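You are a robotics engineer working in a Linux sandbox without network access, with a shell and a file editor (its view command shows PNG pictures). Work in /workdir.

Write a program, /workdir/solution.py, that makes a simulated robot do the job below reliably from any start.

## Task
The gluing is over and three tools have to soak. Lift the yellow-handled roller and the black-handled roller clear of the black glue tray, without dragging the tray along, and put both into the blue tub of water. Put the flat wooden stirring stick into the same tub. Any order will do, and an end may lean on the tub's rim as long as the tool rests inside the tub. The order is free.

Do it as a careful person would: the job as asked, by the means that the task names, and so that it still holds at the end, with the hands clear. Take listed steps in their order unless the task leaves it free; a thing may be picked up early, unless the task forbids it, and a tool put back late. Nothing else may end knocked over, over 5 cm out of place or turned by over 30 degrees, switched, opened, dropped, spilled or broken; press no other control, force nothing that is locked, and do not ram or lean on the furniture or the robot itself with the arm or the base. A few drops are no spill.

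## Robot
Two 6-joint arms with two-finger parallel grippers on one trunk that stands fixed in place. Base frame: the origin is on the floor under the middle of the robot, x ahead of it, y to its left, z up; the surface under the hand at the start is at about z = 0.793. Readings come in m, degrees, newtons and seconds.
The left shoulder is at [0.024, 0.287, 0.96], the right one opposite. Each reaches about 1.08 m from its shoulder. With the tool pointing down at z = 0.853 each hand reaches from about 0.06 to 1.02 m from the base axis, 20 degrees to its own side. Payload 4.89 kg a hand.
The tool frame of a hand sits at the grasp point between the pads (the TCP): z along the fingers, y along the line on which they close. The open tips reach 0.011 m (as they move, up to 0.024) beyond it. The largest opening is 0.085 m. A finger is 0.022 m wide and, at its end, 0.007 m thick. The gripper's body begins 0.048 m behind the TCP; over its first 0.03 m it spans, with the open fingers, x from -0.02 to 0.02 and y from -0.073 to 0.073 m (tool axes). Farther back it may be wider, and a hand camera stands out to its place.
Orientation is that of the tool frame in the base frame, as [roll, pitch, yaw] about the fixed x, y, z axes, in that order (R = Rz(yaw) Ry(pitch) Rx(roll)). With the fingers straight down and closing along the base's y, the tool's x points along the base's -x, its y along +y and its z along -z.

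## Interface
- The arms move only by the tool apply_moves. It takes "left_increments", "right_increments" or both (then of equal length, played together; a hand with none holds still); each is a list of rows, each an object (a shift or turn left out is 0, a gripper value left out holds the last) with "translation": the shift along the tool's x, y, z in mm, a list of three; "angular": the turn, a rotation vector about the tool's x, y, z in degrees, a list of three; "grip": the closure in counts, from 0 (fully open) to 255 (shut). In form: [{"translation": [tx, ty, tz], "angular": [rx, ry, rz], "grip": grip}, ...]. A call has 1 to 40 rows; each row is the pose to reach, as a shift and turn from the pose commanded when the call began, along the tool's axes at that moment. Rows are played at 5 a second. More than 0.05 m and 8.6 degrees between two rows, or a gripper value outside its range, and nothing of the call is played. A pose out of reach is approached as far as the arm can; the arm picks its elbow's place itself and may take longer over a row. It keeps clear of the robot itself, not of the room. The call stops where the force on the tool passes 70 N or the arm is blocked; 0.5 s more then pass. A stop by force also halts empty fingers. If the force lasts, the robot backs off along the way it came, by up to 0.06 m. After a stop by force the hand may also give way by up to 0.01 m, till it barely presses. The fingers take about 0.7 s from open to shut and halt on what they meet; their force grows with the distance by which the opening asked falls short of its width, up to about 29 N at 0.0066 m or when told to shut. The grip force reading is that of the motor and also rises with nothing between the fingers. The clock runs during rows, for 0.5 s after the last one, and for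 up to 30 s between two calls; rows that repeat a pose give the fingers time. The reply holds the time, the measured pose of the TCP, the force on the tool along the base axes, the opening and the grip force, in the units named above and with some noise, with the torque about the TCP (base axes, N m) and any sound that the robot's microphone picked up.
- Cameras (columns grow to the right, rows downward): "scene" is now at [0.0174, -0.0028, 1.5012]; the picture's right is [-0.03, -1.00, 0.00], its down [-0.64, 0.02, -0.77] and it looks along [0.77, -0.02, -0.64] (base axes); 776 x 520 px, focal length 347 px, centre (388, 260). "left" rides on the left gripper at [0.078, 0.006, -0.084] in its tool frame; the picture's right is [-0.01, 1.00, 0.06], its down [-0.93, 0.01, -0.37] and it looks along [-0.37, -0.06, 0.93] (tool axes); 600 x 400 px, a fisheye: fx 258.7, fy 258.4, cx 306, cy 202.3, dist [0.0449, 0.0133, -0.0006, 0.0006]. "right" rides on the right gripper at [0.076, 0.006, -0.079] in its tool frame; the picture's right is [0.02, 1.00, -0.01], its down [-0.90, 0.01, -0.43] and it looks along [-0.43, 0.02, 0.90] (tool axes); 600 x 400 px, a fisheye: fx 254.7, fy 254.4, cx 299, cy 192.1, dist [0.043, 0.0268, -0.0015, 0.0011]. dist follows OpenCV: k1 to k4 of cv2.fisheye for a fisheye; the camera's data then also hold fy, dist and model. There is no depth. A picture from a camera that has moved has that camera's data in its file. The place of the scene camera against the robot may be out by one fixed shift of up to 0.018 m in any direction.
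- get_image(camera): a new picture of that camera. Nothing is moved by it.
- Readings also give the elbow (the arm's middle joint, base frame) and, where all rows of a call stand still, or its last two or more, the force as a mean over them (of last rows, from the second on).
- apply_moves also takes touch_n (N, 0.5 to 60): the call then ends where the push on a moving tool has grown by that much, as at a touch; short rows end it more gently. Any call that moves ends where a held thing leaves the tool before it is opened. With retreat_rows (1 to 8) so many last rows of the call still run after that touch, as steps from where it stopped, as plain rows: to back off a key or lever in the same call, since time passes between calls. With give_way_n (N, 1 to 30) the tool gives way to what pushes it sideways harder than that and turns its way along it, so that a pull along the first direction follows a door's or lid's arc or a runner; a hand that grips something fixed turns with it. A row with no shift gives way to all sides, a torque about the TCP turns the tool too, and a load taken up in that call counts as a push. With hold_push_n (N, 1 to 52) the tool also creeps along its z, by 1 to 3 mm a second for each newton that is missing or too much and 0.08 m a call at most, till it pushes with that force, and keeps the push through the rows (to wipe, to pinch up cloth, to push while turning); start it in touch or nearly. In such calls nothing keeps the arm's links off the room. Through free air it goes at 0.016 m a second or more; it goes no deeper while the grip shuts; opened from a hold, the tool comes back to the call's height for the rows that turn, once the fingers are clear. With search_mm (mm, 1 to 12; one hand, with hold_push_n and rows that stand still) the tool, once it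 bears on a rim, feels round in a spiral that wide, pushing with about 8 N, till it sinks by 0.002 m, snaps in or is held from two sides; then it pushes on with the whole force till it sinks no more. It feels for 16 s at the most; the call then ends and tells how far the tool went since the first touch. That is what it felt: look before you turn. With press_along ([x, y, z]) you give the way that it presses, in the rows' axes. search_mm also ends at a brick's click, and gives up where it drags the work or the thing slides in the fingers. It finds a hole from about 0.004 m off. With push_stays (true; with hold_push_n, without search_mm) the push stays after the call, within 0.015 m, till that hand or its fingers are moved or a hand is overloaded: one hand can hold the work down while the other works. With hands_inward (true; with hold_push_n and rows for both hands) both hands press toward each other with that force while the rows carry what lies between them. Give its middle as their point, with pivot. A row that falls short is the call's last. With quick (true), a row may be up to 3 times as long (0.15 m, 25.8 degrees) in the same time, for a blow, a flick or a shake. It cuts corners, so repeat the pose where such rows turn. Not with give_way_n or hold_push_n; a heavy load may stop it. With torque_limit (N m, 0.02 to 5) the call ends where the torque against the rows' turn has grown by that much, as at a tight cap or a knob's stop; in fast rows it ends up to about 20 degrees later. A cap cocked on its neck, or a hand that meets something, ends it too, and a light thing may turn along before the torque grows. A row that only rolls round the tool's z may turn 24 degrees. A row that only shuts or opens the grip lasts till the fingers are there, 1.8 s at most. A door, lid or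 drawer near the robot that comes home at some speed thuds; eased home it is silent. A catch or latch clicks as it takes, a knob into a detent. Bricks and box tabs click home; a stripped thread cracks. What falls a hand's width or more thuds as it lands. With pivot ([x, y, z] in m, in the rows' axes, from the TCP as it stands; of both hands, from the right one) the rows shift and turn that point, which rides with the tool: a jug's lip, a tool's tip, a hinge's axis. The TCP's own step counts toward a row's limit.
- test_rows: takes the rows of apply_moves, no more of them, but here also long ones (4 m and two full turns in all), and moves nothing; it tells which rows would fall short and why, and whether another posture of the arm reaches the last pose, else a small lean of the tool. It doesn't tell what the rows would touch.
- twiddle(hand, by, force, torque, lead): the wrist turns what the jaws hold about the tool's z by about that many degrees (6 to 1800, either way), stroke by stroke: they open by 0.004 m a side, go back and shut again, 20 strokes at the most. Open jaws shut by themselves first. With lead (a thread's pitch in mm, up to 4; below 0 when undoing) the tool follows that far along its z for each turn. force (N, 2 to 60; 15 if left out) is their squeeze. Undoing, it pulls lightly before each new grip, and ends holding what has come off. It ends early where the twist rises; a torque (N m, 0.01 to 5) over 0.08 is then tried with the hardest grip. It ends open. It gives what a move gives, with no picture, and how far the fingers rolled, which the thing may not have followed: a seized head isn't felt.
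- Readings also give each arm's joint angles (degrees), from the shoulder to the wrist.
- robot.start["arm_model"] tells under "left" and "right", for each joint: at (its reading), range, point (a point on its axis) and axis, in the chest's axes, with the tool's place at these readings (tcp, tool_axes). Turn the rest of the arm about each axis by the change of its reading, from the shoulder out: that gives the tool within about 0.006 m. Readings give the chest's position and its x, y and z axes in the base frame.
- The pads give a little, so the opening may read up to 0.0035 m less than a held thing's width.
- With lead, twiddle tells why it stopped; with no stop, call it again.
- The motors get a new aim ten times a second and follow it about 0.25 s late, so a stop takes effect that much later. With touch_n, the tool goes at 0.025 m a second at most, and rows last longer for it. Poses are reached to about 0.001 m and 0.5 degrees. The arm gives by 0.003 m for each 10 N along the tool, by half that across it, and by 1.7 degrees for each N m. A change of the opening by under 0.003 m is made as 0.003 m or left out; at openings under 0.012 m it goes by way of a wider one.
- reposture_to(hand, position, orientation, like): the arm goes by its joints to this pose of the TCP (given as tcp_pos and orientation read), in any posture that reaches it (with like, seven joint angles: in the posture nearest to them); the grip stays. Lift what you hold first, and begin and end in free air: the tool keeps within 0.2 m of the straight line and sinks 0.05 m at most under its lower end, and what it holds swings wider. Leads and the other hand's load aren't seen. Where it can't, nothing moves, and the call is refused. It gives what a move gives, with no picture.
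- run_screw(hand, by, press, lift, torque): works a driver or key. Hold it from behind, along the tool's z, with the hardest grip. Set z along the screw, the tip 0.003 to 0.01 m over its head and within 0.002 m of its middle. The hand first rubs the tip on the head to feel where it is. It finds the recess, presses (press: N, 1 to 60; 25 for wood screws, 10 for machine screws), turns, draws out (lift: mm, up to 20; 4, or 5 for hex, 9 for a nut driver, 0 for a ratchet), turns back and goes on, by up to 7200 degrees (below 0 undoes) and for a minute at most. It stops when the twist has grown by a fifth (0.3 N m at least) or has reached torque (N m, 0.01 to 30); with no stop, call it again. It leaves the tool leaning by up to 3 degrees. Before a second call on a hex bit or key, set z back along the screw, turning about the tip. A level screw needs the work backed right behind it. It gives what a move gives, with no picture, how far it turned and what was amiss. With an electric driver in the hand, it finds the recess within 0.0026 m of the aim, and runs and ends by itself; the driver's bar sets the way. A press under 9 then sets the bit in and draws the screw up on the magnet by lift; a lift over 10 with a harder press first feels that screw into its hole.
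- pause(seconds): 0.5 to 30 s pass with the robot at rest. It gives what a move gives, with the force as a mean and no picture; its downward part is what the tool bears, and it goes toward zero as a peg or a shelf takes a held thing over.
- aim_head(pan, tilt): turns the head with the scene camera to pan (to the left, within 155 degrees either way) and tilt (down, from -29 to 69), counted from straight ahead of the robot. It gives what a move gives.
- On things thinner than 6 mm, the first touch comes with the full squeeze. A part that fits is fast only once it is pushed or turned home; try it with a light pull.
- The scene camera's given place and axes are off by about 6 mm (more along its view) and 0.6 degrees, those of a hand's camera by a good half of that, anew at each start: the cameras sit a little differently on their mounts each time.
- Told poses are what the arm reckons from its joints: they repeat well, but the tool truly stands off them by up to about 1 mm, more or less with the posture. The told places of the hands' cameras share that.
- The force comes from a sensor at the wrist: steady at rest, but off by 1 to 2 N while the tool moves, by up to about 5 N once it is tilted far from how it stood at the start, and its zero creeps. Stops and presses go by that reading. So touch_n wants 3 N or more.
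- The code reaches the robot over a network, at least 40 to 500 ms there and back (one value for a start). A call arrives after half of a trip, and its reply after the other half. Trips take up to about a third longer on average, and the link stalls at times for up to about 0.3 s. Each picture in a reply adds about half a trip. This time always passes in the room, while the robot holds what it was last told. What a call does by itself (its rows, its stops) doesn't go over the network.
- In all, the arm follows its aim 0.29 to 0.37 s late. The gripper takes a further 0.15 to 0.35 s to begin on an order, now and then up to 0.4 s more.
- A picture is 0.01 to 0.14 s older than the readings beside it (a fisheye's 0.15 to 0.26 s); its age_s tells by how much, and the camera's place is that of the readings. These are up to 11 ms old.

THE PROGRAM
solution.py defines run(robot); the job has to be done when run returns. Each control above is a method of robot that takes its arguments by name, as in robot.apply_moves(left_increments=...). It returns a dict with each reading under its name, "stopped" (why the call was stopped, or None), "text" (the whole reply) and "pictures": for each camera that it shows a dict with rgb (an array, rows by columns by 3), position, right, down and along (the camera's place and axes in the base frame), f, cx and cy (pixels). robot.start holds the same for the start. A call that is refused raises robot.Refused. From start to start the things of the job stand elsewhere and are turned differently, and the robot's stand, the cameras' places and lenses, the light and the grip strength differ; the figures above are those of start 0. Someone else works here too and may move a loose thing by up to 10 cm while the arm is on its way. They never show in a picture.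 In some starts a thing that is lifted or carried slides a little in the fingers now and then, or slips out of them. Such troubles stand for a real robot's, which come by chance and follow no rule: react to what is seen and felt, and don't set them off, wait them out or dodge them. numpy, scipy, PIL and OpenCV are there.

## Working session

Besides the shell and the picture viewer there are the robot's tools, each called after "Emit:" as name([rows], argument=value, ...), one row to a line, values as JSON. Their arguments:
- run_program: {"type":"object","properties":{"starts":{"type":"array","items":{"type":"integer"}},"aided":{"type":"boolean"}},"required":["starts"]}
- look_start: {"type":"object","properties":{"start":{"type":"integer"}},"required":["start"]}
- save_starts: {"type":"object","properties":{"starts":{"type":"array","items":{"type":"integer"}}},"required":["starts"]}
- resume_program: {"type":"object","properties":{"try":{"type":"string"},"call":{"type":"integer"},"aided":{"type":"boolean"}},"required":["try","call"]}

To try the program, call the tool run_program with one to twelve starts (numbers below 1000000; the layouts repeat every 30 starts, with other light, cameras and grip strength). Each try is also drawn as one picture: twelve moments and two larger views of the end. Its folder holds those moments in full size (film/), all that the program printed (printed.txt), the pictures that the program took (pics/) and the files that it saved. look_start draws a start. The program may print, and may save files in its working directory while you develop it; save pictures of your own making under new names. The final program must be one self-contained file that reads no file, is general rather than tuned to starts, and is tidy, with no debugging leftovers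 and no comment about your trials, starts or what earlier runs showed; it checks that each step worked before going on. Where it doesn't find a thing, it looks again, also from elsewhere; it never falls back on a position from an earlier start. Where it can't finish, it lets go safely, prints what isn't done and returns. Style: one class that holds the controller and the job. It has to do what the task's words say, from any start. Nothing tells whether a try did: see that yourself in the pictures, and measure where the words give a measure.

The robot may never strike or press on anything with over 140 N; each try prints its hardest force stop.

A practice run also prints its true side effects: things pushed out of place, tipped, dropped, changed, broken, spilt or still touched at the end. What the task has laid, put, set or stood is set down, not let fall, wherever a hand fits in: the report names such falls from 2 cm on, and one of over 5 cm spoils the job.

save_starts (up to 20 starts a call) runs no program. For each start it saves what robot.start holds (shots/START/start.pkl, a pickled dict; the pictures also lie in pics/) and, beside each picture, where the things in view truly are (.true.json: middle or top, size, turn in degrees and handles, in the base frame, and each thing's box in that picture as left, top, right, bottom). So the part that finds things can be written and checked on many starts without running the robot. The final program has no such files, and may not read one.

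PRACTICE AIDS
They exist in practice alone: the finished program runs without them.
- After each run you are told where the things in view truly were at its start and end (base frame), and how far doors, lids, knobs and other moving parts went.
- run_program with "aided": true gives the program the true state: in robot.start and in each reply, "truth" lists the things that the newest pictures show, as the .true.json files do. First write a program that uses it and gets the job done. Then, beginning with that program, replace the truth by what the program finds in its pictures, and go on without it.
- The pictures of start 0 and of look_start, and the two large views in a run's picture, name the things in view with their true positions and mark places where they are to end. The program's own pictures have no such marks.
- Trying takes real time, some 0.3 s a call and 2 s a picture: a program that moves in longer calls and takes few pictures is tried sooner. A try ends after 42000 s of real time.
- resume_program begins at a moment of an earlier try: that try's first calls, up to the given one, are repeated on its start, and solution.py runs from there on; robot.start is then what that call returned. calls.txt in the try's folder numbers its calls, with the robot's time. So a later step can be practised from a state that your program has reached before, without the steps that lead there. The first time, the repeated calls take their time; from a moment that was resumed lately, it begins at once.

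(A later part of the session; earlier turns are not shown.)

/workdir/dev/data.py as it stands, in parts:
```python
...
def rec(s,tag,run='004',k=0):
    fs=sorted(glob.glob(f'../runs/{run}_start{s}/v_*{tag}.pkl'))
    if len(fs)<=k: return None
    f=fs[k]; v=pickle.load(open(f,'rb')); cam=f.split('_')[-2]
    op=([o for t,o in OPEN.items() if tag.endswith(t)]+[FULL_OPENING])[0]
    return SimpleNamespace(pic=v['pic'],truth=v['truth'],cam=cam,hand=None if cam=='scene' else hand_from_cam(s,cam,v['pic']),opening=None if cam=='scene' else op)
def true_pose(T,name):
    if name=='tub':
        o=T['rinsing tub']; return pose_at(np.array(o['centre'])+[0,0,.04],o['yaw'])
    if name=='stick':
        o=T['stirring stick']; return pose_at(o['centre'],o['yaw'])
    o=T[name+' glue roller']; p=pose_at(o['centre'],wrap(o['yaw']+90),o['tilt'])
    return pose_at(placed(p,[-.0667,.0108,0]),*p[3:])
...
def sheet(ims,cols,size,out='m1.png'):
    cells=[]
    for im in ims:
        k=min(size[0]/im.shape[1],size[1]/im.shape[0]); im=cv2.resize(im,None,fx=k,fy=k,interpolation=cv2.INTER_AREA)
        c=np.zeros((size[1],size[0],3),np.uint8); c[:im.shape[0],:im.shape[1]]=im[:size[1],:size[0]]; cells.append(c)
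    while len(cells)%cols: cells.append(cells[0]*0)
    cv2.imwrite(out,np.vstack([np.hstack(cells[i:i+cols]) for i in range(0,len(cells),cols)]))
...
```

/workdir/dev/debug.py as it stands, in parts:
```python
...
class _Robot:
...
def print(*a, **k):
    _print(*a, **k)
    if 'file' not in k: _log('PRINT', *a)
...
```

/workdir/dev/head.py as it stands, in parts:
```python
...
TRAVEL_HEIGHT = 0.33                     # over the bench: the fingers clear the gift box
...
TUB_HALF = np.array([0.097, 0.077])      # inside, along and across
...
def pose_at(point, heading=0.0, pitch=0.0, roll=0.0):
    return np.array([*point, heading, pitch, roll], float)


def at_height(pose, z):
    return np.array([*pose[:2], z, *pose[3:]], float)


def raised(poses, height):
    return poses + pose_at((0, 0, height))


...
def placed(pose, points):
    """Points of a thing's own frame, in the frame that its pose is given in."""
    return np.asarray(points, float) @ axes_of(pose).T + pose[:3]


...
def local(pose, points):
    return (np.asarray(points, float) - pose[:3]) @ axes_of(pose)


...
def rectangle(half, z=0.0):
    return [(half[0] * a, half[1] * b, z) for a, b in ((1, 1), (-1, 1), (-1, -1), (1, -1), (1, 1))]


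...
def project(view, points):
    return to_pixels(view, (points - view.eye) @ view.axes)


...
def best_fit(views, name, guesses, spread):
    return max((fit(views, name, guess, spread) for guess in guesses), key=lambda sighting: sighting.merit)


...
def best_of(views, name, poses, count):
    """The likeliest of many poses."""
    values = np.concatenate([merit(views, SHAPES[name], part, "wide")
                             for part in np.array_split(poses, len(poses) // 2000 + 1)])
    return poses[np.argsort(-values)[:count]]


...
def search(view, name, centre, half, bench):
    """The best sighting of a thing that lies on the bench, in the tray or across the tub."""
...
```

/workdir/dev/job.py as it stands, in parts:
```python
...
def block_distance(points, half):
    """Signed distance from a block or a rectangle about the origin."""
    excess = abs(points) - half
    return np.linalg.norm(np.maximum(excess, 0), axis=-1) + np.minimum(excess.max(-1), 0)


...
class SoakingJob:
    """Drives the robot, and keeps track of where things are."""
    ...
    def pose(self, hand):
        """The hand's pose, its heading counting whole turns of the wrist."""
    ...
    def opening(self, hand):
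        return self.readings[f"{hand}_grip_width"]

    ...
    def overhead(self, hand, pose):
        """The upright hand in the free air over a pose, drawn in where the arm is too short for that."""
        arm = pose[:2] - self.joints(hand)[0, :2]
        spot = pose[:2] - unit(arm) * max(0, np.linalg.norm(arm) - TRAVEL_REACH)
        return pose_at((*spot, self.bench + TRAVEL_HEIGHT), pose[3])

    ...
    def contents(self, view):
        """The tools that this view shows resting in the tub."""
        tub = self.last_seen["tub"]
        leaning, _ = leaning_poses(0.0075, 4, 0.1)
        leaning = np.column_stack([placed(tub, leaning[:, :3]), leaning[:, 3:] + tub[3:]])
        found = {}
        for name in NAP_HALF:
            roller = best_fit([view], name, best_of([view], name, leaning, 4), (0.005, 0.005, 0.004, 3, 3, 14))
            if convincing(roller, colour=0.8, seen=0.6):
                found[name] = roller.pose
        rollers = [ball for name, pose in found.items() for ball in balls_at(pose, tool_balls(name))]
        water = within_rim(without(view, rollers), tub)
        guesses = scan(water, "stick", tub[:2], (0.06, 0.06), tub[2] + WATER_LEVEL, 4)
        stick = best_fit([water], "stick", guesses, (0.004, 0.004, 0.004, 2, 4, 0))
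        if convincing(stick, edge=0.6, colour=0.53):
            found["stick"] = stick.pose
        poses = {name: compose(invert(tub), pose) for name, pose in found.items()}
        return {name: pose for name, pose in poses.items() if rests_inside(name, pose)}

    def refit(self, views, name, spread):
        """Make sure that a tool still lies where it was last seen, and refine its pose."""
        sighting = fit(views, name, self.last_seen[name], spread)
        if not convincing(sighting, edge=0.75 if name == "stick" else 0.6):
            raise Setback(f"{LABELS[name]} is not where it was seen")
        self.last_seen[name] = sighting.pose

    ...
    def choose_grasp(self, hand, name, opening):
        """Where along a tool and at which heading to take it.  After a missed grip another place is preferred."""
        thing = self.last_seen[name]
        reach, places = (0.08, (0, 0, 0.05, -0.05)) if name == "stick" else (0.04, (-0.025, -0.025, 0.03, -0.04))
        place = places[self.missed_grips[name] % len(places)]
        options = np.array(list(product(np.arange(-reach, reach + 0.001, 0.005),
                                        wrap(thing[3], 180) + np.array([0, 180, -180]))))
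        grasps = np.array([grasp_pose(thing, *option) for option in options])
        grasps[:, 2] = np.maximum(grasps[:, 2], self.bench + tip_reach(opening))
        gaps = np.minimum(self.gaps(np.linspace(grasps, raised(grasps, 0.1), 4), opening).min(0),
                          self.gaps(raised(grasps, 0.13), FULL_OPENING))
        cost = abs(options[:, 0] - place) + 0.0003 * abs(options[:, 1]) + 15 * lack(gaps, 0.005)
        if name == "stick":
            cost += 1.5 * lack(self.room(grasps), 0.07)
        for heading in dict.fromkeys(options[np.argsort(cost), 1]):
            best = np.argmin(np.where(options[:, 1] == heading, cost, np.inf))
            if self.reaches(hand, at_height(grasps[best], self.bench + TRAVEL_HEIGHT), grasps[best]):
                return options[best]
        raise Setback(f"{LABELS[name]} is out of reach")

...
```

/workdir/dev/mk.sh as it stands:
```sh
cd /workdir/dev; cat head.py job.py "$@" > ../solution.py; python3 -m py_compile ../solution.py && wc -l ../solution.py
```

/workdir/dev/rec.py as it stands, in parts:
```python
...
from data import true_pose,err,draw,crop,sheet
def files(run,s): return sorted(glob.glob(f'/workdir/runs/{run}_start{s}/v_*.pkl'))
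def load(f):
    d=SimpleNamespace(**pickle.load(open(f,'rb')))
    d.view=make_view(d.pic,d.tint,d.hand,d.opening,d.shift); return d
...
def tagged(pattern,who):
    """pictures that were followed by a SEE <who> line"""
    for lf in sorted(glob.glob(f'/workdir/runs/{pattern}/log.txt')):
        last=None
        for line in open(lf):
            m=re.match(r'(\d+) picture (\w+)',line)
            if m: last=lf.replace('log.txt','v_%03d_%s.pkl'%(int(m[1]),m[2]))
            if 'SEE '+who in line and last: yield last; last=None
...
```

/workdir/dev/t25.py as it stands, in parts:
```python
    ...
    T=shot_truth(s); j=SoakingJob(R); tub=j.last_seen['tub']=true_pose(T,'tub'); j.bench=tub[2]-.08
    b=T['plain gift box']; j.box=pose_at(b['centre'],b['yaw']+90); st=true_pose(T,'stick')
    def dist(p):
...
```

```bash
cd /workdir; sed -E 's/ +/ /g' runs/012_start5/log.txt | grep -A5 -m1 "SEE find yellow" | cut -c1-200;  echo; sed -E 's/ +/ /g' runs/012_start17/log.txt | grep -v picture | tail -n 26 | cut -c1-160; echo; sed -E 's/ +/ /g' runs/012_start4/log.txt | grep test | cut -c1-130 | sed -n '1p;2p;3p;20p;40p'; grep -c test runs/012_start4/log.txt; grep -h "survey box" runs/012*/log.txt | sed -E 's/ +/ /g'
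```

```text
 SEE find yellow ok [856.6 202. 837.2 176.5 -1. -4. ] e0.95 c0.96 s1.00 err [-0.4 -3.7 -9.3 -0.5 -4. ]
85 test left hand would fall short: row 1, 2 (row 1: joint 3 at its end (1 is at the shoulder); short by 0.031 m and 2
86 test left hand would fall short: row 2, 3, 4 (row 2: joint 3 at its end (1 is at the shoulder); short by 0.008 m an
87 test left hand would fall short: row 3, 4, 5 (row 3: joint 3 at its end (1 is at the shoulder); short by 0.012 m an
PRINT Setback: the yellow-handled roller is out of reach.
88 t199 l 3 [ 824.1 219. 1122.6 0.1 0.1 -0.1] F [-0.4, 0.4, -0.1] w85.1 

90 t219 l 5 [734. 273.9 912.6 2.5 2.9 -0.1] F [-0.6, -0.3, 0.7] w42.3 
 SEE refit yellow ok [757.7 274. 861.9 2.4 2.8 3.1] e0.78 c0.94 s0.91 err [-1.3 -0.5 1.6 0.4 0.8]
92 t221 l 3 [732.9 272.6 900.4 2.5 2.9 -0.1] F [-0.4, -0.3, 1.0] w42.3 
93 t226 l 19 [732.9 272.5 866.8 2.5 2.9 -0.1] F [0.1, -0.1, 0.7] w42.3 
94 t228 l 2 [732.6 272.4 866.7 2.5 2.5 0.3] F [-0.1, 0.1, 0.4] w17.1 
95 t231 l 9 [732.6 272.5 891.6 2.5 2.5 0.3] F [-0.4, -0.1, -0.7] w17.1 true-in-hand [26.7 -5.1 -0.5]
 SEE watch_load yellow ok [23.3 -0.1 -3. 0.1 2.1 2.3] e0.78 c0.89 s0.37 
 SEE watch_tub tub ok [546.5 231.2 884.7 63.1 0. 0. ] e0.83 c0.75 s0.49 err [-0.5 -0.8 -0.3 0.1 0. ]
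99 t240 l 25 [391.5 171.6 980. 17.9 -2.1 0.1] F [0.1, 0.3, -0.3] w17.1 true-in-hand [26.8 -4.8 3.1]
 SEE watch_load yellow ok [24.8 2.8 -4.4 -1.4 5.6 1.6] e0.61 c0.89 s0.45 
 SEE watch_tub tub NO [511.6 195.3 884.7 -26.3 0. 0. ] e0.41 c0.68 s0.54 err [-35.4 -36.7 -0.3 -89.3 0. ]
103 t245 l 3 [390.4 166.5 979.5 19.6 -5.5 -0.5] F [-0.7, 0.6, -0.2] w17.1 true-in-hand [26.7 -1.7 7.5]
104 t249 l 5 [400.6 169.7 921. 19.5 11.4 0.4] F [0.0, -0.4, 0.2] w17.1 true-in-hand [26.3 -4.4 5.6]
105 t252 l 13 [401. 169.5 907.6 19.5 11.3 0.4] F [0.1, -0.5, 0.8] w17.1 TOUCH true-in-hand [26.9 -3.9 5.7]
106 t254 l 2 [401.1 169.5 907.7 19.5 11.3 0.4] F [0.0, -0.1, 0.7] w47.9 true-in-hand [66.1 -8.3 6.7]
107 t256 l 7 [400.6 169.8 947.5 19.5 11.7 0.5] F [-0.2, -0.4, -0.1] w47.9 
108 t258 l 7 [ 401.2 169.6 1134.8 19.5 0.1 0. ] F [-0.6, 0.0, 0.0] w47.9 
109 t260 l 2 [ 401.2 169.5 1134.7 19.5 0.1 0. ] F [-0.5, -0.1, 0.0] w85.1 
110 t263 l 11 [ 554.8 232.9 1055.7 0.4 -0.3 0.2] F [-0.2, -0.3, 0.8] w85.1 
 SEE inspect_tub tub ok [541.4 232.7 884.6 61.1 0. 0. ] e0.86 c0.90 s0.70 err [-2.6 -0.3 -0.4 0.1 0. ]
 SEE contents black ok [ 577.1 329.1 892.2 -117.5 13.9 2.5] e0.81 c0.97 s1.00 err [-3.4 1.3 -3.2 1.5 -2.1]
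 SEE contents yellow ok [462.5 198.5 882.4 23.8 10. 2.7] e0.65 c0.97 s0.95 err [-48.4 -37.9 -43.6 44.8 -67. ]
 SEE contents stick ok [549. 256.6 834.3 -75. 1.1 0. ] e0.84 c0.90 s0.95 err [-1. 0.6 -6.7 0. -2.9]
112 t270 l 14 [ 481.3 620.8 1133. -0.2 -0.1 -0.2] F [-0.5, -0.2, 0.5] w85.1 
PRINT All three tools are in the tub.
END cpu 45 {'black': [102.0, 15.0, 8.0, -179.0, 14.0, 3.0], 'yellow': [-68.0, 53.0, -2.0, -37.0, 10.0, 3.0], 'stick': [25.0, 5.0, -50.0, -136.0, 1.0, 0.0]} benc

99 test left hand would fall short: row 6 (row 6: joint 3 at its end (1 is at the shoulder); short by 0.041 m and 4.0 
100 test left hand would fall short: row 7, 8 (row 7: joint 6 at its end (1 is at the shoulder); short by 0.009 m and 1
101 test left hand would fall short: row 5 (row 5: joint 3 at its end (1 is at the shoulder); short by 0.047 m and 4.0 
118 test left hand would fall short: row 8, 9, 10, 11 (row 8: joint 6 at its end (1 is at the shoulder); short by 0.27 
142 test left hand would fall short: row 6, 7 (row 6: joint 3 at its end (1 is at the shoulder); short by 0.047 m and 9
40
 SEE survey box ok [ 916.3 -319.9 928.6 -10.6 0. 0. ] e0.88 c0.99 s0.86 err [ 4.3 -3.9 -0.4 -0.6 0. ]
 SEE survey box ok [ 849.9 -316.5 930.4 -2.6 0. 0. ] e0.86 c0.94 s0.86 err [ 7.9 -7.5 -0.6 -0.6 0. ]
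 SEE survey box ok [ 897.5 -350.5 938.5 -0.8 0. 0. ] e0.84 c0.67 s0.86 err [-6.5 6.5 -0.5 0.2 0. ]
 SEE survey box ok [ 926.6 -223.2 940. 3.8 0. 0. ] e0.89 c0.94 s0.86 
 SEE survey box ok [ 907.2 -277.1 935.2 -3.1 0. 0. ] e0.92 c0.98 s0.86 err [ 5.2 -5.1 -0.8 -0.1 0. ]
 SEE survey box ok [ 844.9 -265.8 926.6 0.5 0. 0. ] e0.84 c0.81 s0.86 
 SEE survey box ok [ 884.3 -235.2 929.7 0. 0. 0. ] e0.92 c1.00 s0.86 err [-5.7 -0.2 -2.3 0. 0. ]
 SEE survey box ok [ 892.9 -200.9 932.8 3.2 0. 0. ] e0.72 c0.89 s0.86 
```

```bash
cd /workdir; grep -n -A42 "def .*stick" runs/004_start0/solution.py | cut -c1-170 | tail -n 40; grep -i -B1 -A3 "stick" runs/004_start1/printed.txt | cut -c1-200 | head -50
```

```text
(no output)
```

```bash
cd /workdir/dev; cat > t24.py <<'E'
from rec import *
ims=[]
run=sys.argv[1]
for k in map(int,sys.argv[2].split(',')):
  for s in sys.argv[3:]:
    d=load(list(tagged(f'{run}_start{s}','inspect_tub'))[k])
    v=d.view; px=np.column_stack(project(v,placed(true_pose(d.truth,'tub'),rectangle(TUB_HALF)))); m=20 if k>0 else 55; lo=np.maximum(px.min(0)-m,0).astype(int); hi=(px.max(0)+m).astype(int)
    im=v.rgb[lo[1]:hi[1],lo[0]:hi[0],::-1].astype(np.uint8).copy(); cv2.putText(im,s,(3,18),0,.7,(0,0,255),2); ims.append(im)
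sheet(ims,4,(380,320))
E
python3 t24.py 012 1,-1 17 4 5 8 0 9 12 16
```

```text
(no output)
```

View /workdir/dev/m1.png

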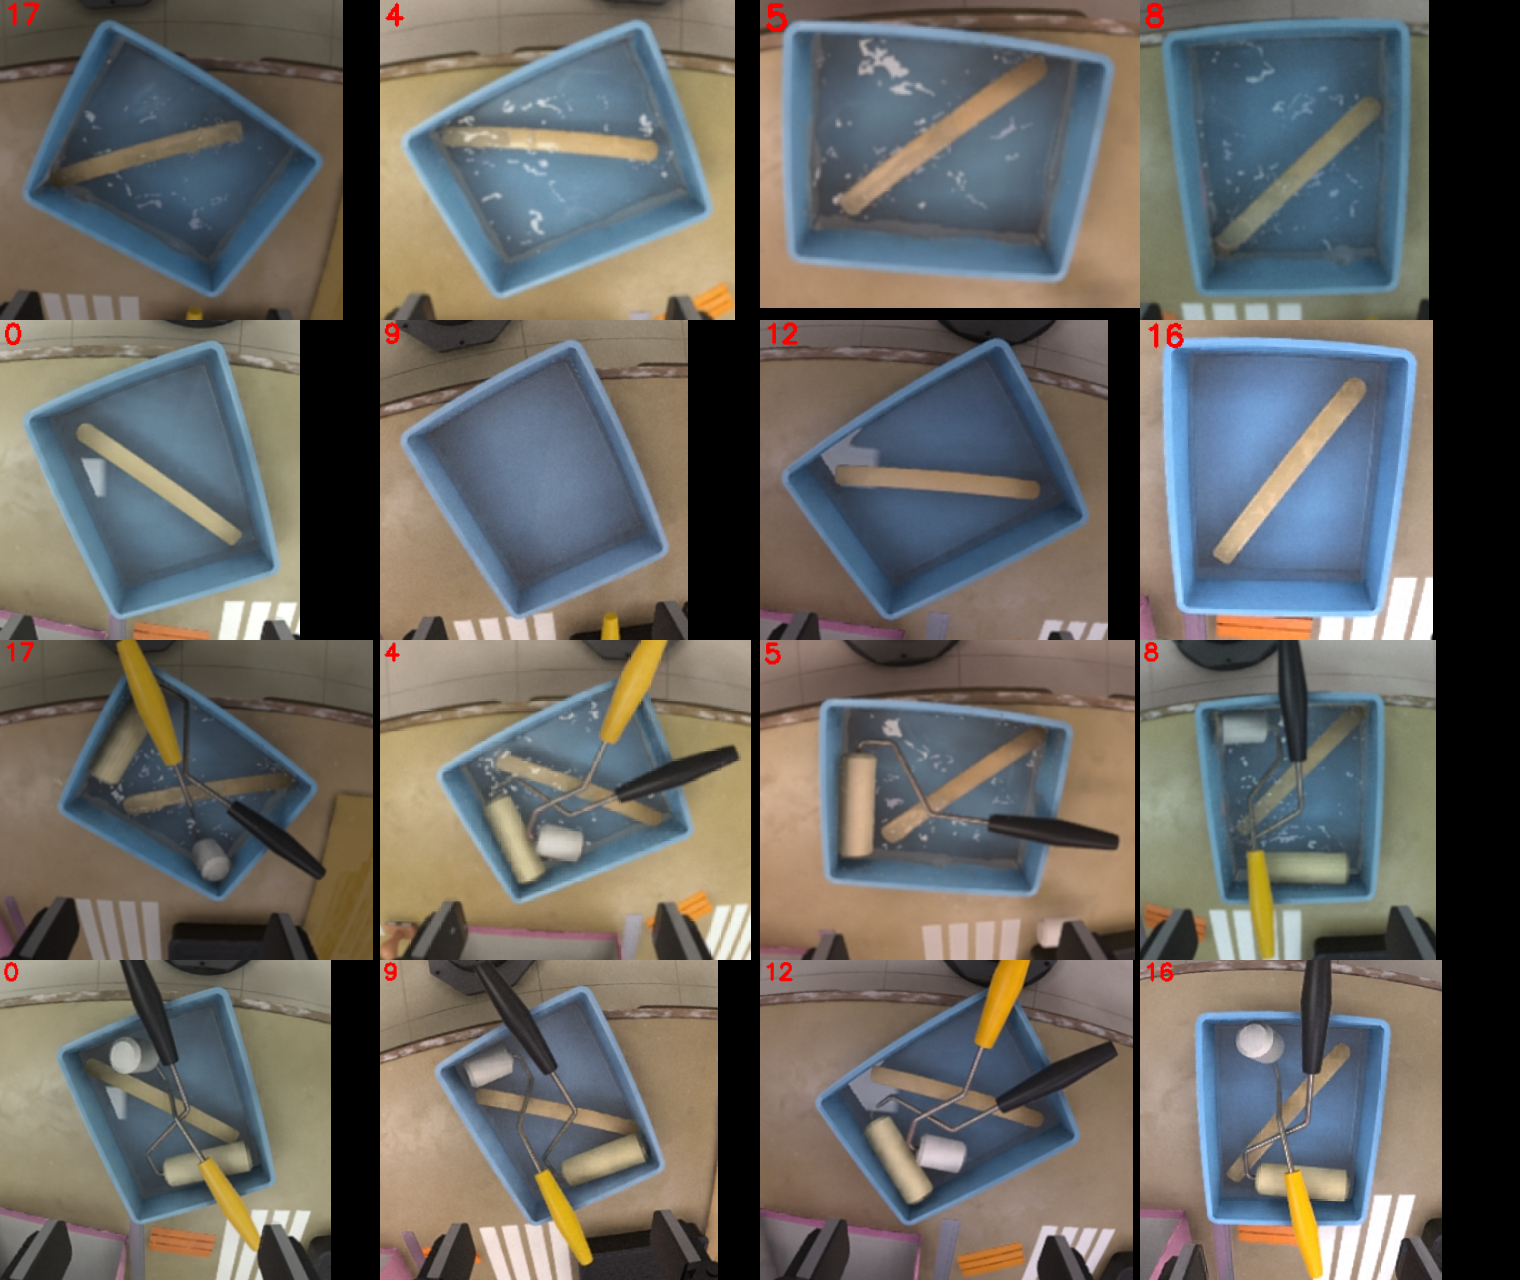

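```bash
cd /workdir; ls runs/004_start1 | head -8; ls runs; grep -n -i "stick\|def " runs/004_start1/solution.py | cut -c1-200 | head -40; head -c 2500 runs/004_start1/printed.txt; head -c 3000 runs/004_start1/log.txt
```

```text
calls.txt
film
film.png
log.txt
pics
printed.txt
solution.py
v_00_left_survey.pkl
002_start3
003_start3
004_start0
004_start1
004_start10
004_start2
004_start4
004_start5
004_start6
004_start7
004_start8
004_start9
005_start5
005_start8
005_start9
006_start1
006_start5
006_start8
007_start0
007_start1
008_start0
009_start1
010_start0
010_start12
010_start16
010_start17
010_start4
010_start5
010_start7
010_start9
011_start9
012_start0
012_start12
012_start16
012_start17
012_start4
012_start5
012_start8
012_start9
4:def down(yaw, pitch=0.0):
9:    def __init__(s, robot):
12:    def note(s, rep):
19:    def pose(s, h):
21:    def rows(s, h, p, R=None, grip=None, step=0.04, turn=8.0):
30:    def move(s, h, p, R=None, grip=None, step=0.04, turn=8.0, **kw):
34:    def grip(s, h, g, n=1):
38:    def pic(s, cam, tag=''):
43:    def log(s, *a):
46:def cnt(w): return int(np.clip((0.0853 - w) / 0.0853 * 255, 0, 255))
47:def hv(a): return np.array([np.cos(np.radians(a)), np.sin(np.radians(a)), 0.0])
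49:def wrap(a, m=360): return (a + m / 2) % m - m / 2
51:def run(robot):
53:    N = ['stirring stick', 'rinsing tub', 'black glue roller', 'yellow glue roller', 'glue tray']
57:    def note(rep):
72:    def cen(n):
78:    S = 'stirring stick'; TUB = 'rinsing tub'
83:                b.move('right', c + Z * hgt, down(a), cnt(0.085 if hgt > 0.1 else 0.04)); b.pic('right', 'stick%d' % (hgt * 1000))
89:        b.move('right', c + Z * 0.14, down(a)); b.pic('right', 'stickheld')
93:                b.move('right', tc + Z * 0.14, down(a2)); b.pic('right', 'sticktub')
100:        b.move('right', [p[0], p[1], z0 + 0.2], R); b.grip('right', 0); b.pic('right', 'stickafter')
108:        def where():
left aim [0.62  0.5   1.123] at [0.6198, 0.4996, 1.1222] [-179.9, 0.1, 180.0] F [-0.1, -0.2, 0.0] T [0.04, -0.02, 0.0] w 0.0852 0.1 None t 4.9
right aim [ 0.632 -0.327  0.943] at [0.6323, -0.3271, 0.9424] [-180.0, -0.3, 117.0] F [0.0, -0.2, -0.1] T [0.03, -0.01, 0.0] w 0.0852 0.1 None t 8.5
right aim [ 0.632 -0.327  0.848] at [0.6317, -0.3267, 0.8488] [-180.0, 0.2, 117.1] F [-0.7, 0.0, 0.1] T [0.02, -0.1, 0.0] w 0.0405 0.1 None t 10.6
right aim [ 0.632 -0.327  0.813] at [0.632, -0.3271, 0.8252] [-180.0, 0.2, 117.1] F [-0.3, -0.1, 0.9] T [0.05, -0.02, 0.0] w 0.0405 0.1 stopped in row 14 (right hand): the force on the tool changed by as much as was asked; the commanded pose now lies on the row's line, as far along as the tool got t 14.1
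touch at 0.022199999999999998
right aim [ 0.632  -0.3271  0.8277] at [0.632, -0.3271, 0.8271] [-180.0, 0.2, 117.1] F [-0.3, 0.2, -0.3] T [-0.01, -0.03, 0.0] w 0.0405 0.0 None t 15.0
right grip 255 at [0.632, -0.3272, 0.8272] F [-0.5, -0.1, -0.2] w 0.018 61.3 None t 16.9
right aim [ 0.632 -0.327  0.943] at [0.6323, -0.3262, 0.9435] [-179.9, 0.2, 117.1] F [-0.3, -0.2, -0.7] T [0.06, -0.04, -0.01] w 0.018 62.4 None t 18.1
right aim [0.557 0.142 0.943] at [0.5592, 0.1425, 0.943] [-179.7, 0.2, 120.6] F [-0.6, -0.8, -0.5] T [0.14, -0.1, 0.0] w 0.018 61.9 None t 21.5
right aim [0.557 0.142 0.853] at [0.5575, 0.1424, 0.8528] [-179.9, -0.3, 121.1] F [-0.2, 0.1, 0.1] T [0.01, -0.04, 0.02] w 0.018 62.1 None t 26.0
right grip 150 at [0.5575, 0.1424, 0.8527] F [-0.3, 0.2, 0.1] w 0.0348 0.1 None t 27.7
right aim [0.5575 0.1424 1.003 ] at [0.5566, 0.1419, 1.0032] [180.0, -0.3, 121.1] F [-0.3, 0.1, -0.5] T [0.0, -0.03, 0.01] w 0.0348 0.1 None t 29.2
right grip 0 at [0.5566, 0.1419, 1.0032] F [-0.3, 0.0, -0.3] w 0.0852 0.0 None t 30.7
right aim [ 0.5   -0.42   1.103] at [0.5, -0.4208, 1.1021] [-179.7, 10.2, -120.1] F [0.0, 0.2, -0.5] T [0.01, -0.02, 0.0] w 0.0852 0.1 None t 34.6
left aim [0.8009 0.4237 1.027 ] at [0.8003, 0.424, 1.0256] [-179.9, -10.2, -175.2] F [-0.1, 1.1, -0.2] T [-0.15, -0.01, 0.02] w 0.0852 0.0 None t 36.6
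left aim [0.8009 0.3237 1.007 ] at [0.8014, 0.3233, 1.0074] [-180.0, -9.7, -174.6] F [-0.3, 0.9, -0.1] T [-0.13, -0.03, 0.03] w 0.0852 0.0 None t 38.0
left aim [0.7311 0.3576 0.917 ] at [0.731, 0.3588, 0.918] [180.0, 0.1, -175.3] F [-0.1, 0.1, 0.3] T [-0.01, -0.03, 0.01] w 0.0553 0.0 None t 39.3
left aim [0.7311 0.3576 0.865 ] at [0.7312, 0.3577, 0.8647] [179.9, -0.1, -174.8] F [0.1, 0.2, 0.3] T [-0.03, 0.01, 0.0] w 0.0553 0.1 None t 42.3
left grip 255 at [0.7313, 0.3577, 0.8648] F [0.1, 0.2, 0.2] w 0.0177 61.8 None t 44.1
left aim [0.7311 0.3576 0.885 ] at [0.7312, 0.3577, 0.8851] [179.9, -0.2, -175.3] F [-0.1, 0.0, -1.1] T [0.02, 0.03, -0.01] w 0.0177 61.7 None t 45.8
left aim [0.7311 0.3576 0.993 ] at [0.7307, 0.3579, 0.9922] [179.9, -0.1, -174.8] F [0.0, -0.2, -0.5] T [0.02, 0.06, -0.02] w 0.0177 61.9 None t 47.1
left aim [0.5288 0.0258 0.993 ] at [0.5281, 0.0255, 0.9935] [-179.7, -17.3, -94.4] F [0.0, 0.1
```

```bash
cd /workdir; for s in 17 4 5 8 0 12; do echo == $s; sed -E 's/ +/ /g' runs/012_start$s/log.txt | awk '$1>=39 && $1<=58' | awk '/picture/{printf "[pic %s] ",$5; next} {printf "%s(%s) ",$2,$4}'; echo; done; sed -n 48,66p runs/012_start4/calls.txt | paste -sd' '
```

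```text
== 17
[pic 152] [pic 154] t113(3) t117(5) t119(9) t121(2) t124(7) t126(8) t128(2) t134(23) t138(16) [pic 1434] t145(13) [pic 1903] t150(11) [pic 2314] t153(4) [pic 2464] 
== 4
[pic 134] t100(3) t104(5) t106(9) t108(2) t110(7) t113(8) t115(2) t120(20) [pic 1065] t126(15) t130(14) [pic 1750] t136(11) [pic 2142] t138(4) [pic 2276] t140(2) 
== 5
[pic 138] [pic 140] t106(3) t110(5) t113(10) t114(2) t117(7) t119(8) t121(2) t126(20) t130(20) [pic 1263] t137(15) [pic 1680] t143(11) [pic 2067] t145(4) [pic 2192] 
== 8
[pic 140] [pic 142] t114(3) t118(5) t121(9) t122(2) t125(7) t128(8) t130(2) t135(23) t140(17) [pic 1337] t146(13) [pic 1749] t152(11) [pic 2150] t155(4) [pic 2302] 
== 0
[pic 142] t114(3) t118(5) t121(10) t123(2) t125(7) t128(8) t130(2) t134(14) [pic 193] t142(18) t146(16) [pic 206] t153(12) [pic 213] t155(4) [pic 215] t158(2) 
== 12
[pic 140] t99(3) t102(5) t105(10) t107(2) t109(7) t111(8) t113(2) t118(19) [pic 176] t124(16) t128(15) [pic 187] t134(12) [pic 194] t136(4) [pic 196] t138(2) 
48 119.6 s apply_moves 49 119.9 s get_image 50 126.4 s apply_moves 51 130.0 s apply_moves 52 130.2 s get_image 53 132.4 s test_rows 54 135.5 s apply_moves 55 135.7 s get_image 56 137.5 s apply_moves 57 137.7 s get_image 58 139.9 s apply_moves 59 141.8 s apply_moves 60 142.0 s get_image 61 143.7 s apply_moves 62 148.3 s apply_moves 63 150.2 s apply_moves 64 152.8 s apply_moves 65 153.0 s get_image 66 153.7 s get_image
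```

```bash
cd /workdir/dev; cat > sc2.py <<'E'
def run(robot):
    job = SoakingJob(_Robot(robot)); _J.append(job); h='right'; here=job.pose(h)
    def timed(tag,f,*a,**k):
        t=time.time(); f(*a,**k); dt=time.time()-t; print(tag,'wall %.0f'%dt,'z %.1f'%(job.pose(h)[2]*1e3),job.opening(h),_T.get('stirring stick',{}).get('centre'))
        return dt>25
    z=0.8451
    (timed('down',job.move,h,at_height(here,z+.014),touch=6) or timed('in',job.move,h,at_height(here,z),step=.002,touch=3)
     or timed('open22',job.grip,h,0.022) or timed('open26',job.grip,h,0.026) or timed('open30',job.grip,h,0.030) or timed('up',job.move,h,at_height(here,z+.02),step=.005) or timed('up',job.move,h,at_height(here,z+.06)))
E
sh mk.sh debug.py sc2.py
```

```text
1219 ../solution.py
```

Emit:
resume_program(try="012_start4", call=41)

```text
start 4: the program ran to its end; ended at 104 s after 1 calls; force stops 0; side effects: stirrer is still touched; picture: runs/013_start4/film.png
truly, at the start (base frame, m): yellow glue roller middle [0.826, 0.209, 0.853], turned -86.0 degrees; rinsing tub middle [0.546, -0.203, 0.84], turned -66.0 degrees; black glue roller middle [0.819, 0.303, 0.853], turned -86.0 degrees; stirring stick middle [0.494, -0.444, 0.802], turned 93.0 degrees
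truly, at the end (base frame, m): yellow glue roller middle [0.826, 0.209, 0.853], turned -86.0 degrees; rinsing tub middle [0.546, -0.203, 0.84], turned -66.0 degrees; black glue roller middle [0.819, 0.303, 0.853], turned -86.0 degrees; stirring stick middle [0.544, -0.204, 0.851], turned 79.0 degrees; stationery drawer middle [0.631, -0.021, 0.702], slid to 0.0 (shut 0.0, open 0.3); orange squeegee middle [0.744, -0.036, 0.803], turned -57.0 degrees; paper scrap middle [0.48, 0.607, 0.804], its own corners [[0.491, 0.618, 0.804], [0.466, 0.612, 0.803], [0.47, 0.595, 0.803], [0.495, 0.601, 0.804]], 100% lying open; steel spacing ruler middle [0.9, -0.109, 0.801], turned 0.0 degrees; rubber stamp middle [0.778, -0.493, 0.839], turned -90.0 degrees; ribbon drawer middle [0.634, -0.534, 0.702], slid to 0.0 (shut 0.0, open 0.3); plain gift box middle [0.902, -0.272, 0.936], turned -93.0 degrees; cardboard glue board middle [0.737, 0.624, 0.805], turned -90.0 degrees; paper strip middle [0.895, 0.041, 0.801], its own corners [[0.73, 0.026, 0.801], [1.06, 0.03, 0.801], [1.06, 0.055, 0.801], [0.73, 0.051, 0.801]], 100% lying open
truly, parts that move: spray bottle trigger turns from 0 (shut) to 20 (open) degrees: -0 at the start, -0 to -0 on the way, -0 at the end; stationery drawer slides from 0 (shut) to 300 (open) mm: 0 at the start, 0 to 0 on the way, 0 at the end; ribbon drawer slides from 0 (shut) to 300 (open) mm: 0 at the start, 0 to 0 on the way, 0 at the end; top drawer unit drawer slides from 0 (shut) to 455 (open) mm: 0 at the start, 0 to 0 on the way, 0 at the end
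down wall 45 z 858.9 0.0176 None
```

```bash
cd /workdir/dev; sed -i 's/return dt>25/return dt>60/; s/(timed(.down.,/(timed("wait",robot.pause,seconds=0.5) or timed("down",/' sc2.py; sh mk.sh debug.py sc2.py
```

```text
1219 ../solution.py
```

Emit:
resume_program(try="012_start4", call=41)

```text
start 4: the program ran to its end; ended at 105 s after 2 calls; force stops 0; side effects: stirrer is still touched; picture: runs/014_start4/film.png
truly, at the start (base frame, m): yellow glue roller middle [0.826, 0.209, 0.853], turned -86.0 degrees; rinsing tub middle [0.546, -0.203, 0.84], turned -66.0 degrees; black glue roller middle [0.819, 0.303, 0.853], turned -86.0 degrees; stirring stick middle [0.494, -0.444, 0.802], turned 93.0 degrees
truly, at the end (base frame, m): yellow glue roller middle [0.826, 0.209, 0.853], turned -86.0 degrees; rinsing tub middle [0.546, -0.203, 0.84], turned -66.0 degrees; black glue roller middle [0.819, 0.303, 0.853], turned -86.0 degrees; stirring stick middle [0.545, -0.204, 0.851], turned 79.0 degrees; stationery drawer middle [0.631, -0.021, 0.702], slid to 0.0 (shut 0.0, open 0.3); orange squeegee middle [0.744, -0.036, 0.803], turned -57.0 degrees; paper scrap middle [0.48, 0.607, 0.804], its own corners [[0.491, 0.618, 0.804], [0.466, 0.612, 0.803], [0.47, 0.595, 0.803], [0.495, 0.601, 0.804]], 100% lying open; steel spacing ruler middle [0.9, -0.109, 0.801], turned 0.0 degrees; rubber stamp middle [0.778, -0.493, 0.839], turned -90.0 degrees; ribbon drawer middle [0.634, -0.534, 0.702], slid to 0.0 (shut 0.0, open 0.3); plain gift box middle [0.902, -0.272, 0.936], turned -93.0 degrees; cardboard glue board middle [0.737, 0.624, 0.805], turned -90.0 degrees; paper strip middle [0.895, 0.041, 0.801], its own corners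 [[0.73, 0.026, 0.801], [1.06, 0.03, 0.801], [1.06, 0.055, 0.801], [0.73, 0.051, 0.801]], 100% lying open
truly, parts that move: stationery drawer slides from 0 (shut) to 300 (open) mm: 0 at the start, 0 to 0 on the way, 0 at the end; ribbon drawer slides from 0 (shut) to 300 (open) mm: 0 at the start, 0 to 0 on the way, 0 at the end
wait wall 2 z 921.5 0.0176 None
down wall 88 z 858.9 0.0176 None
```

```bash
cd /workdir/dev; cat > sc2.py <<'E'
def run(robot):
    job = SoakingJob(_Robot(robot)); _J.append(job); h='right'; here=job.pose(h)
    def timed(tag,f,*a,**k):
        t=time.time(); f(*a,**k); dt=time.time()-t; print(tag,'wall %.0f'%dt,'z %.1f'%(job.pose(h)[2]*1e3),end='; ')
        return dt>25
    for z in (.885,.872,.866,.862,.858,.854,.850,.845):
        if timed('down',job.move,h,at_height(here,z),step=.01 if z>.88 else .001): return
    timed('open',job.grip,h,0.034) or timed('up',job.move,h,at_height(here,z+.04),step=.01)
E
sh mk.sh debug.py sc2.py
```

```text
1219 ../solution.py
```

Emit:
resume_program(try="012_start4", call=41)

```text
start 4: the program ran to its end; ended at 111 s after 4 calls; force stops 0; side effects: stirrer is still touched; picture: runs/015_start4/film.png
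truly, at the start (base frame, m): yellow glue roller middle [0.826, 0.209, 0.853], turned -86.0 degrees; rinsing tub middle [0.546, -0.203, 0.84], turned -66.0 degrees; black glue roller middle [0.819, 0.303, 0.853], turned -86.0 degrees; stirring stick middle [0.494, -0.444, 0.802], turned 93.0 degrees
truly, at the end (base frame, m): yellow glue roller middle [0.826, 0.209, 0.853], turned -86.0 degrees; rinsing tub middle [0.546, -0.203, 0.84], turned -66.0 degrees; black glue roller middle [0.819, 0.303, 0.853], turned -86.0 degrees; stirring stick middle [0.545, -0.204, 0.853], turned 79.0 degrees; stationery drawer middle [0.631, -0.021, 0.702], slid to 0.0 (shut 0.0, open 0.3); orange squeegee middle [0.744, -0.036, 0.803], turned -57.0 degrees; paper scrap middle [0.48, 0.607, 0.804], its own corners [[0.491, 0.618, 0.804], [0.466, 0.612, 0.803], [0.47, 0.595, 0.803], [0.495, 0.601, 0.804]], 100% lying open; steel spacing ruler middle [0.9, -0.109, 0.801], turned 0.0 degrees; rubber stamp middle [0.778, -0.493, 0.839], turned -90.0 degrees; ribbon drawer middle [0.634, -0.534, 0.702], slid to 0.0 (shut 0.0, open 0.3); plain gift box middle [0.902, -0.272, 0.936], turned -93.0 degrees; cardboard glue board middle [0.737, 0.624, 0.805], turned -90.0 degrees; paper strip middle [0.895, 0.041, 0.801], its own corners [[0.73, 0.026, 0.801], [1.06, 0.03, 0.801], [1.06, 0.055, 0.801], [0.73, 0.051, 0.801]], 100% lying open
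truly, parts that move: stationery drawer slides from 0 (shut) to 300 (open) mm: 0 at the start, 0 to 0 on the way, 0 at the end; ribbon drawer slides from 0 (shut) to 300 (open) mm: 0 at the start, 0 to 0 on the way, 0 at the end
down wall 3 z 884.6; down wall 5 z 872.4; down wall 4 z 866.3; down wall 78 z 861.4;
```

```bash
cd /workdir/dev; sed -i 's/here=job.pose(h)$/here=job.pose(h)*[1,1,1,1,0,0]/' sc2.py; head -2 sc2.py; sh mk.sh debug.py sc2.py
```

```text
def run(robot):
    job = SoakingJob(_Robot(robot)); _J.append(job); h='right'; here=job.pose(h)*[1,1,1,1,0,0]
1219 ../solution.py
```

Emit:
resume_program(try="012_start4", call=41)

```text
start 4: the program ran to its end; ended at 111 s after 4 calls; force stops 0; side effects: stirrer is still touched; picture: runs/016_start4/film.png
truly, at the start (base frame, m): yellow glue roller middle [0.826, 0.209, 0.853], turned -86.0 degrees; rinsing tub middle [0.546, -0.203, 0.84], turned -66.0 degrees; black glue roller middle [0.819, 0.303, 0.853], turned -86.0 degrees; stirring stick middle [0.494, -0.444, 0.802], turned 93.0 degrees
truly, at the end (base frame, m): yellow glue roller middle [0.826, 0.209, 0.853], turned -86.0 degrees; rinsing tub middle [0.546, -0.203, 0.84], turned -66.0 degrees; black glue roller middle [0.819, 0.303, 0.853], turned -86.0 degrees; stirring stick middle [0.546, -0.204, 0.854], turned 79.0 degrees; stationery drawer middle [0.631, -0.021, 0.702], slid to 0.0 (shut 0.0, open 0.3); orange squeegee middle [0.744, -0.036, 0.803], turned -57.0 degrees; paper scrap middle [0.48, 0.607, 0.804], its own corners [[0.491, 0.618, 0.804], [0.466, 0.612, 0.803], [0.47, 0.595, 0.803], [0.495, 0.601, 0.804]], 100% lying open; steel spacing ruler middle [0.9, -0.109, 0.801],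 turned 0.0 degrees; rubber stamp middle [0.778, -0.493, 0.839], turned -90.0 degrees; ribbon drawer middle [0.634, -0.534, 0.702], slid to 0.0 (shut 0.0, open 0.3); plain gift box middle [0.902, -0.272, 0.936], turned -93.0 degrees; cardboard glue board middle [0.737, 0.624, 0.805], turned -90.0 degrees; paper strip middle [0.895, 0.041, 0.801], its own corners [[0.73, 0.026, 0.801], [1.06, 0.03, 0.801], [1.06, 0.055, 0.801], [0.73, 0.051, 0.801]], 100% lying open
truly, parts that move: stationery drawer slides from 0 (shut) to 300 (open) mm: 0 at the start, 0 to 0 on the way, 0 at the end; ribbon drawer slides from 0 (shut) to 300 (open) mm: 0 at the start, 0 to 0 on the way, 0 at the end
down wall 3 z 885.4; down wall 5 z 871.5; down wall 4 z 866.2; down wall 46 z 862.1;
```

```bash
cd /workdir/dev; python3 - <<'E'
h=open('head.py').read(); j=open('job.py').read()
def rep(t,a,b):
    assert t.count(a)==1,(t.count(a),a); return t.replace(a,b)
j=rep(j,'at_height(grasps[best], self.bench + TRAVEL_HEIGHT), grasps[best])','self.overhead(hand, grasps[best]), raised(grasps[best], 0.14), grasps[best])')
j=rep(j,'''            roller = best_fit([view], name, best_of([view], name, leaning, 4), (0.005, 0.005, 0.004, 3, 3, 14))
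''','''            guesses = [guess for roll in (0, 60, 120, 180)
                       for guess in best_of([view], name, leaning + pose_at((0, 0, 0), roll=roll), 2)]
            roller = best_fit([view], name, guesses, (0.005, 0.005, 0.004, 3, 3, 14))
''')
j=rep(j,'edge=0.75 if name == "stick" else 0.6)','edge=0.75 if name == "stick" else 0.52)')
open('head.py','w').write(h); open('job.py','w').write(j)
E
sed -i "s/b=T\['plain gift box'\];/b=T.get('plain gift box',dict(centre=[.9,-.27,.93],yaw=-90));/" t25.py; python3 t25.py
cat > t26.py <<'E'
from rec import *
import rec
from multiprocessing import Pool
np.set_printoptions(precision=0,suppress=True,linewidth=170)
class R: start={}
def one(f):
    d=load(f); j=SoakingJob(R); t=true_pose(d.truth,'tub'); j.last_seen['tub']=t=search(d.view,'tub',t[:2],(.03,.03),t[2]-.08).pose
    S=[]; old=rec.convincing
    def c(s,**k): S.append(s); return old(s,**k)
    rec.convincing=c; t0=time.process_time(); r=j.contents(d.view); rec.convincing=old
    out=[]
    for name,s in zip(('black','yellow','stick'),S):
        o=d.truth['stirring stick' if name=='stick' else name+' glue roller']; inside=block_distance(local(t,o['centre'])[:2],TUB_HALF)<0
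        out.append((name,bool(inside),name in r,round(float(s.edge),2),round(float(s.colour),2),round(float(s.seen),2),int(s.pose[5]),f[14:-4]))
    return out,time.process_time()-t0
F=[f for p in sys.argv[1:] for f in tagged(p,'inspect_tub')]
F=[f for f in F if not('012_start5' in f and int(f.split('v_')[1][:3])>100)]
Q=Pool(2).map(one,F); A=[x for q in Q for x in q[0]]; print('cpu',max(q[1] for q in Q))
for n in ('black','yellow','stick'):
    for x in sorted([x for x in A if x[0]==n and x[1]],key=lambda x:x[3]*x[4])[:3]+sorted([x for x in A if x[0]==n and not x[1]],key=lambda x:-x[3]*x[4])[:2]: print(x)
print('wrong',[x for x in A if x[1]!=x[2]]); print([x[6] for x in A if x[0]=='yellow' and x[1]])
E
time python3 t26.py '012*'
```

```text
0 [220.9  36. ] gap 94 moved bad 0.00 0.00 | 1 [275.3  84.6] gap 96 moved bad 0.02 0.00 | 2 [177.6 127.7] gap 154 moved bad 0.00 0.00 | 3 [148.4 159.7] gap 108 moved bad 0.00 0.00 | 4 [ 25.6 264.7] gap 159 moved bad 0.00 0.00 | 5 [182.1 270. ] gap 229 moved bad 0.00 0.00 | 6 [277.   79.6] gap 168 moved bad 0.00 0.00 | 7 [152.4  81.2] gap 37 moved bad 0.09 0.05 | 8 [439.5 102.1] gap 202 moved bad 0.00 0.00 | 9 [251.2  19.1] gap 85 moved bad 0.00 0.00 | 10 [172.8 182.4] gap 115 moved bad 0.00 0.00 | 11 [142.2  89. ] gap 171 moved bad 0.00 0.00 | 12 [118.9  43. ] gap 92 moved bad 0.00 0.00 | 13 [123.4 173.4] gap 155 moved bad 0.00 0.00 | 14 [106.  82.] gap 63 moved bad 0.09 0.06 | 15 [410.3 135.4] gap 249 moved bad 0.00 0.00 | 16 [40.2 23.7] gap 30 moved bad 0.07 0.03 | 17 [372.2 -23.3] gap 89 moved bad 0.00 0.00 | 18 [264.6  77.9] gap 177 moved bad 0.00 0.00 | 19 [324.3  81. ] gap 181 moved bad 0.00 0.00 | [1.4 0.7]
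cpu 2.975675614
('black', True, True, 0.81, 0.97, 1.0, 2, '012_start17/v_111_left')
('black', True, True, 0.83, 0.96, 0.87, 6, '012_start0/v_113_right')
('black', True, True, 0.81, 1.0, 0.94, 13, '012_start8/v_117_left')
('black', False, False, 0.53, 0.89, 0.7, -46, '012_start4/v_049_right')
('black', False, False, 0.47, 0.88, 1.0, 74, '012_start8/v_051_left')
('yellow', True, True, 0.82, 1.0, 0.95, 236, '012_start17/v_111_left')
('yellow', True, True, 0.86, 0.97, 0.94, 79, '012_start0/v_113_right')
('yellow', True, True, 0.91, 0.94, 0.88, -6, '012_start4/v_153_right')
('yellow', False, False, 0.48, 1.0, 0.59, 115, '012_start8/v_081_left')
('yellow', False, False, 0.44, 0.9, 0.55, 22, '012_start0/v_049_right')
('stick', True, True, 0.85, 0.74, 0.92, 0, '012_start0/v_113_right')
('stick', True, True, 0.84, 0.83, 0.85, 0, '012_start4/v_153_right')
('stick', True, True, 0.88, 0.83, 0.91, 0, '012_start8/v_081_left')
('stick', False, False, 0.73, 0.4, 1.0, 0, '012_start4/v_014_right')
('stick', False, False, 0.7, 0.4, 1.0, 0, '012_start5/v_014_left')
wrong []
[79, -4, 80, 236, -6, 19, 19]
real	1m8.484s
user	2m1.924s
sys	0m0.322s
```

```bash
cd /workdir/dev; cat > dry.py <<'E'
def _scenario(job):
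    plan = job.plan_delivery
    def dry(hand):
        path = plan(hand)
        if job.held.name == 'stick': path[-1][2] = max(path[-1][2], job.last_seen['tub'][2] - 0.008)
        return path
    job.plan_delivery = dry
E
sh mk.sh debug.py dry.py
```

```text
1220 ../solution.py
```

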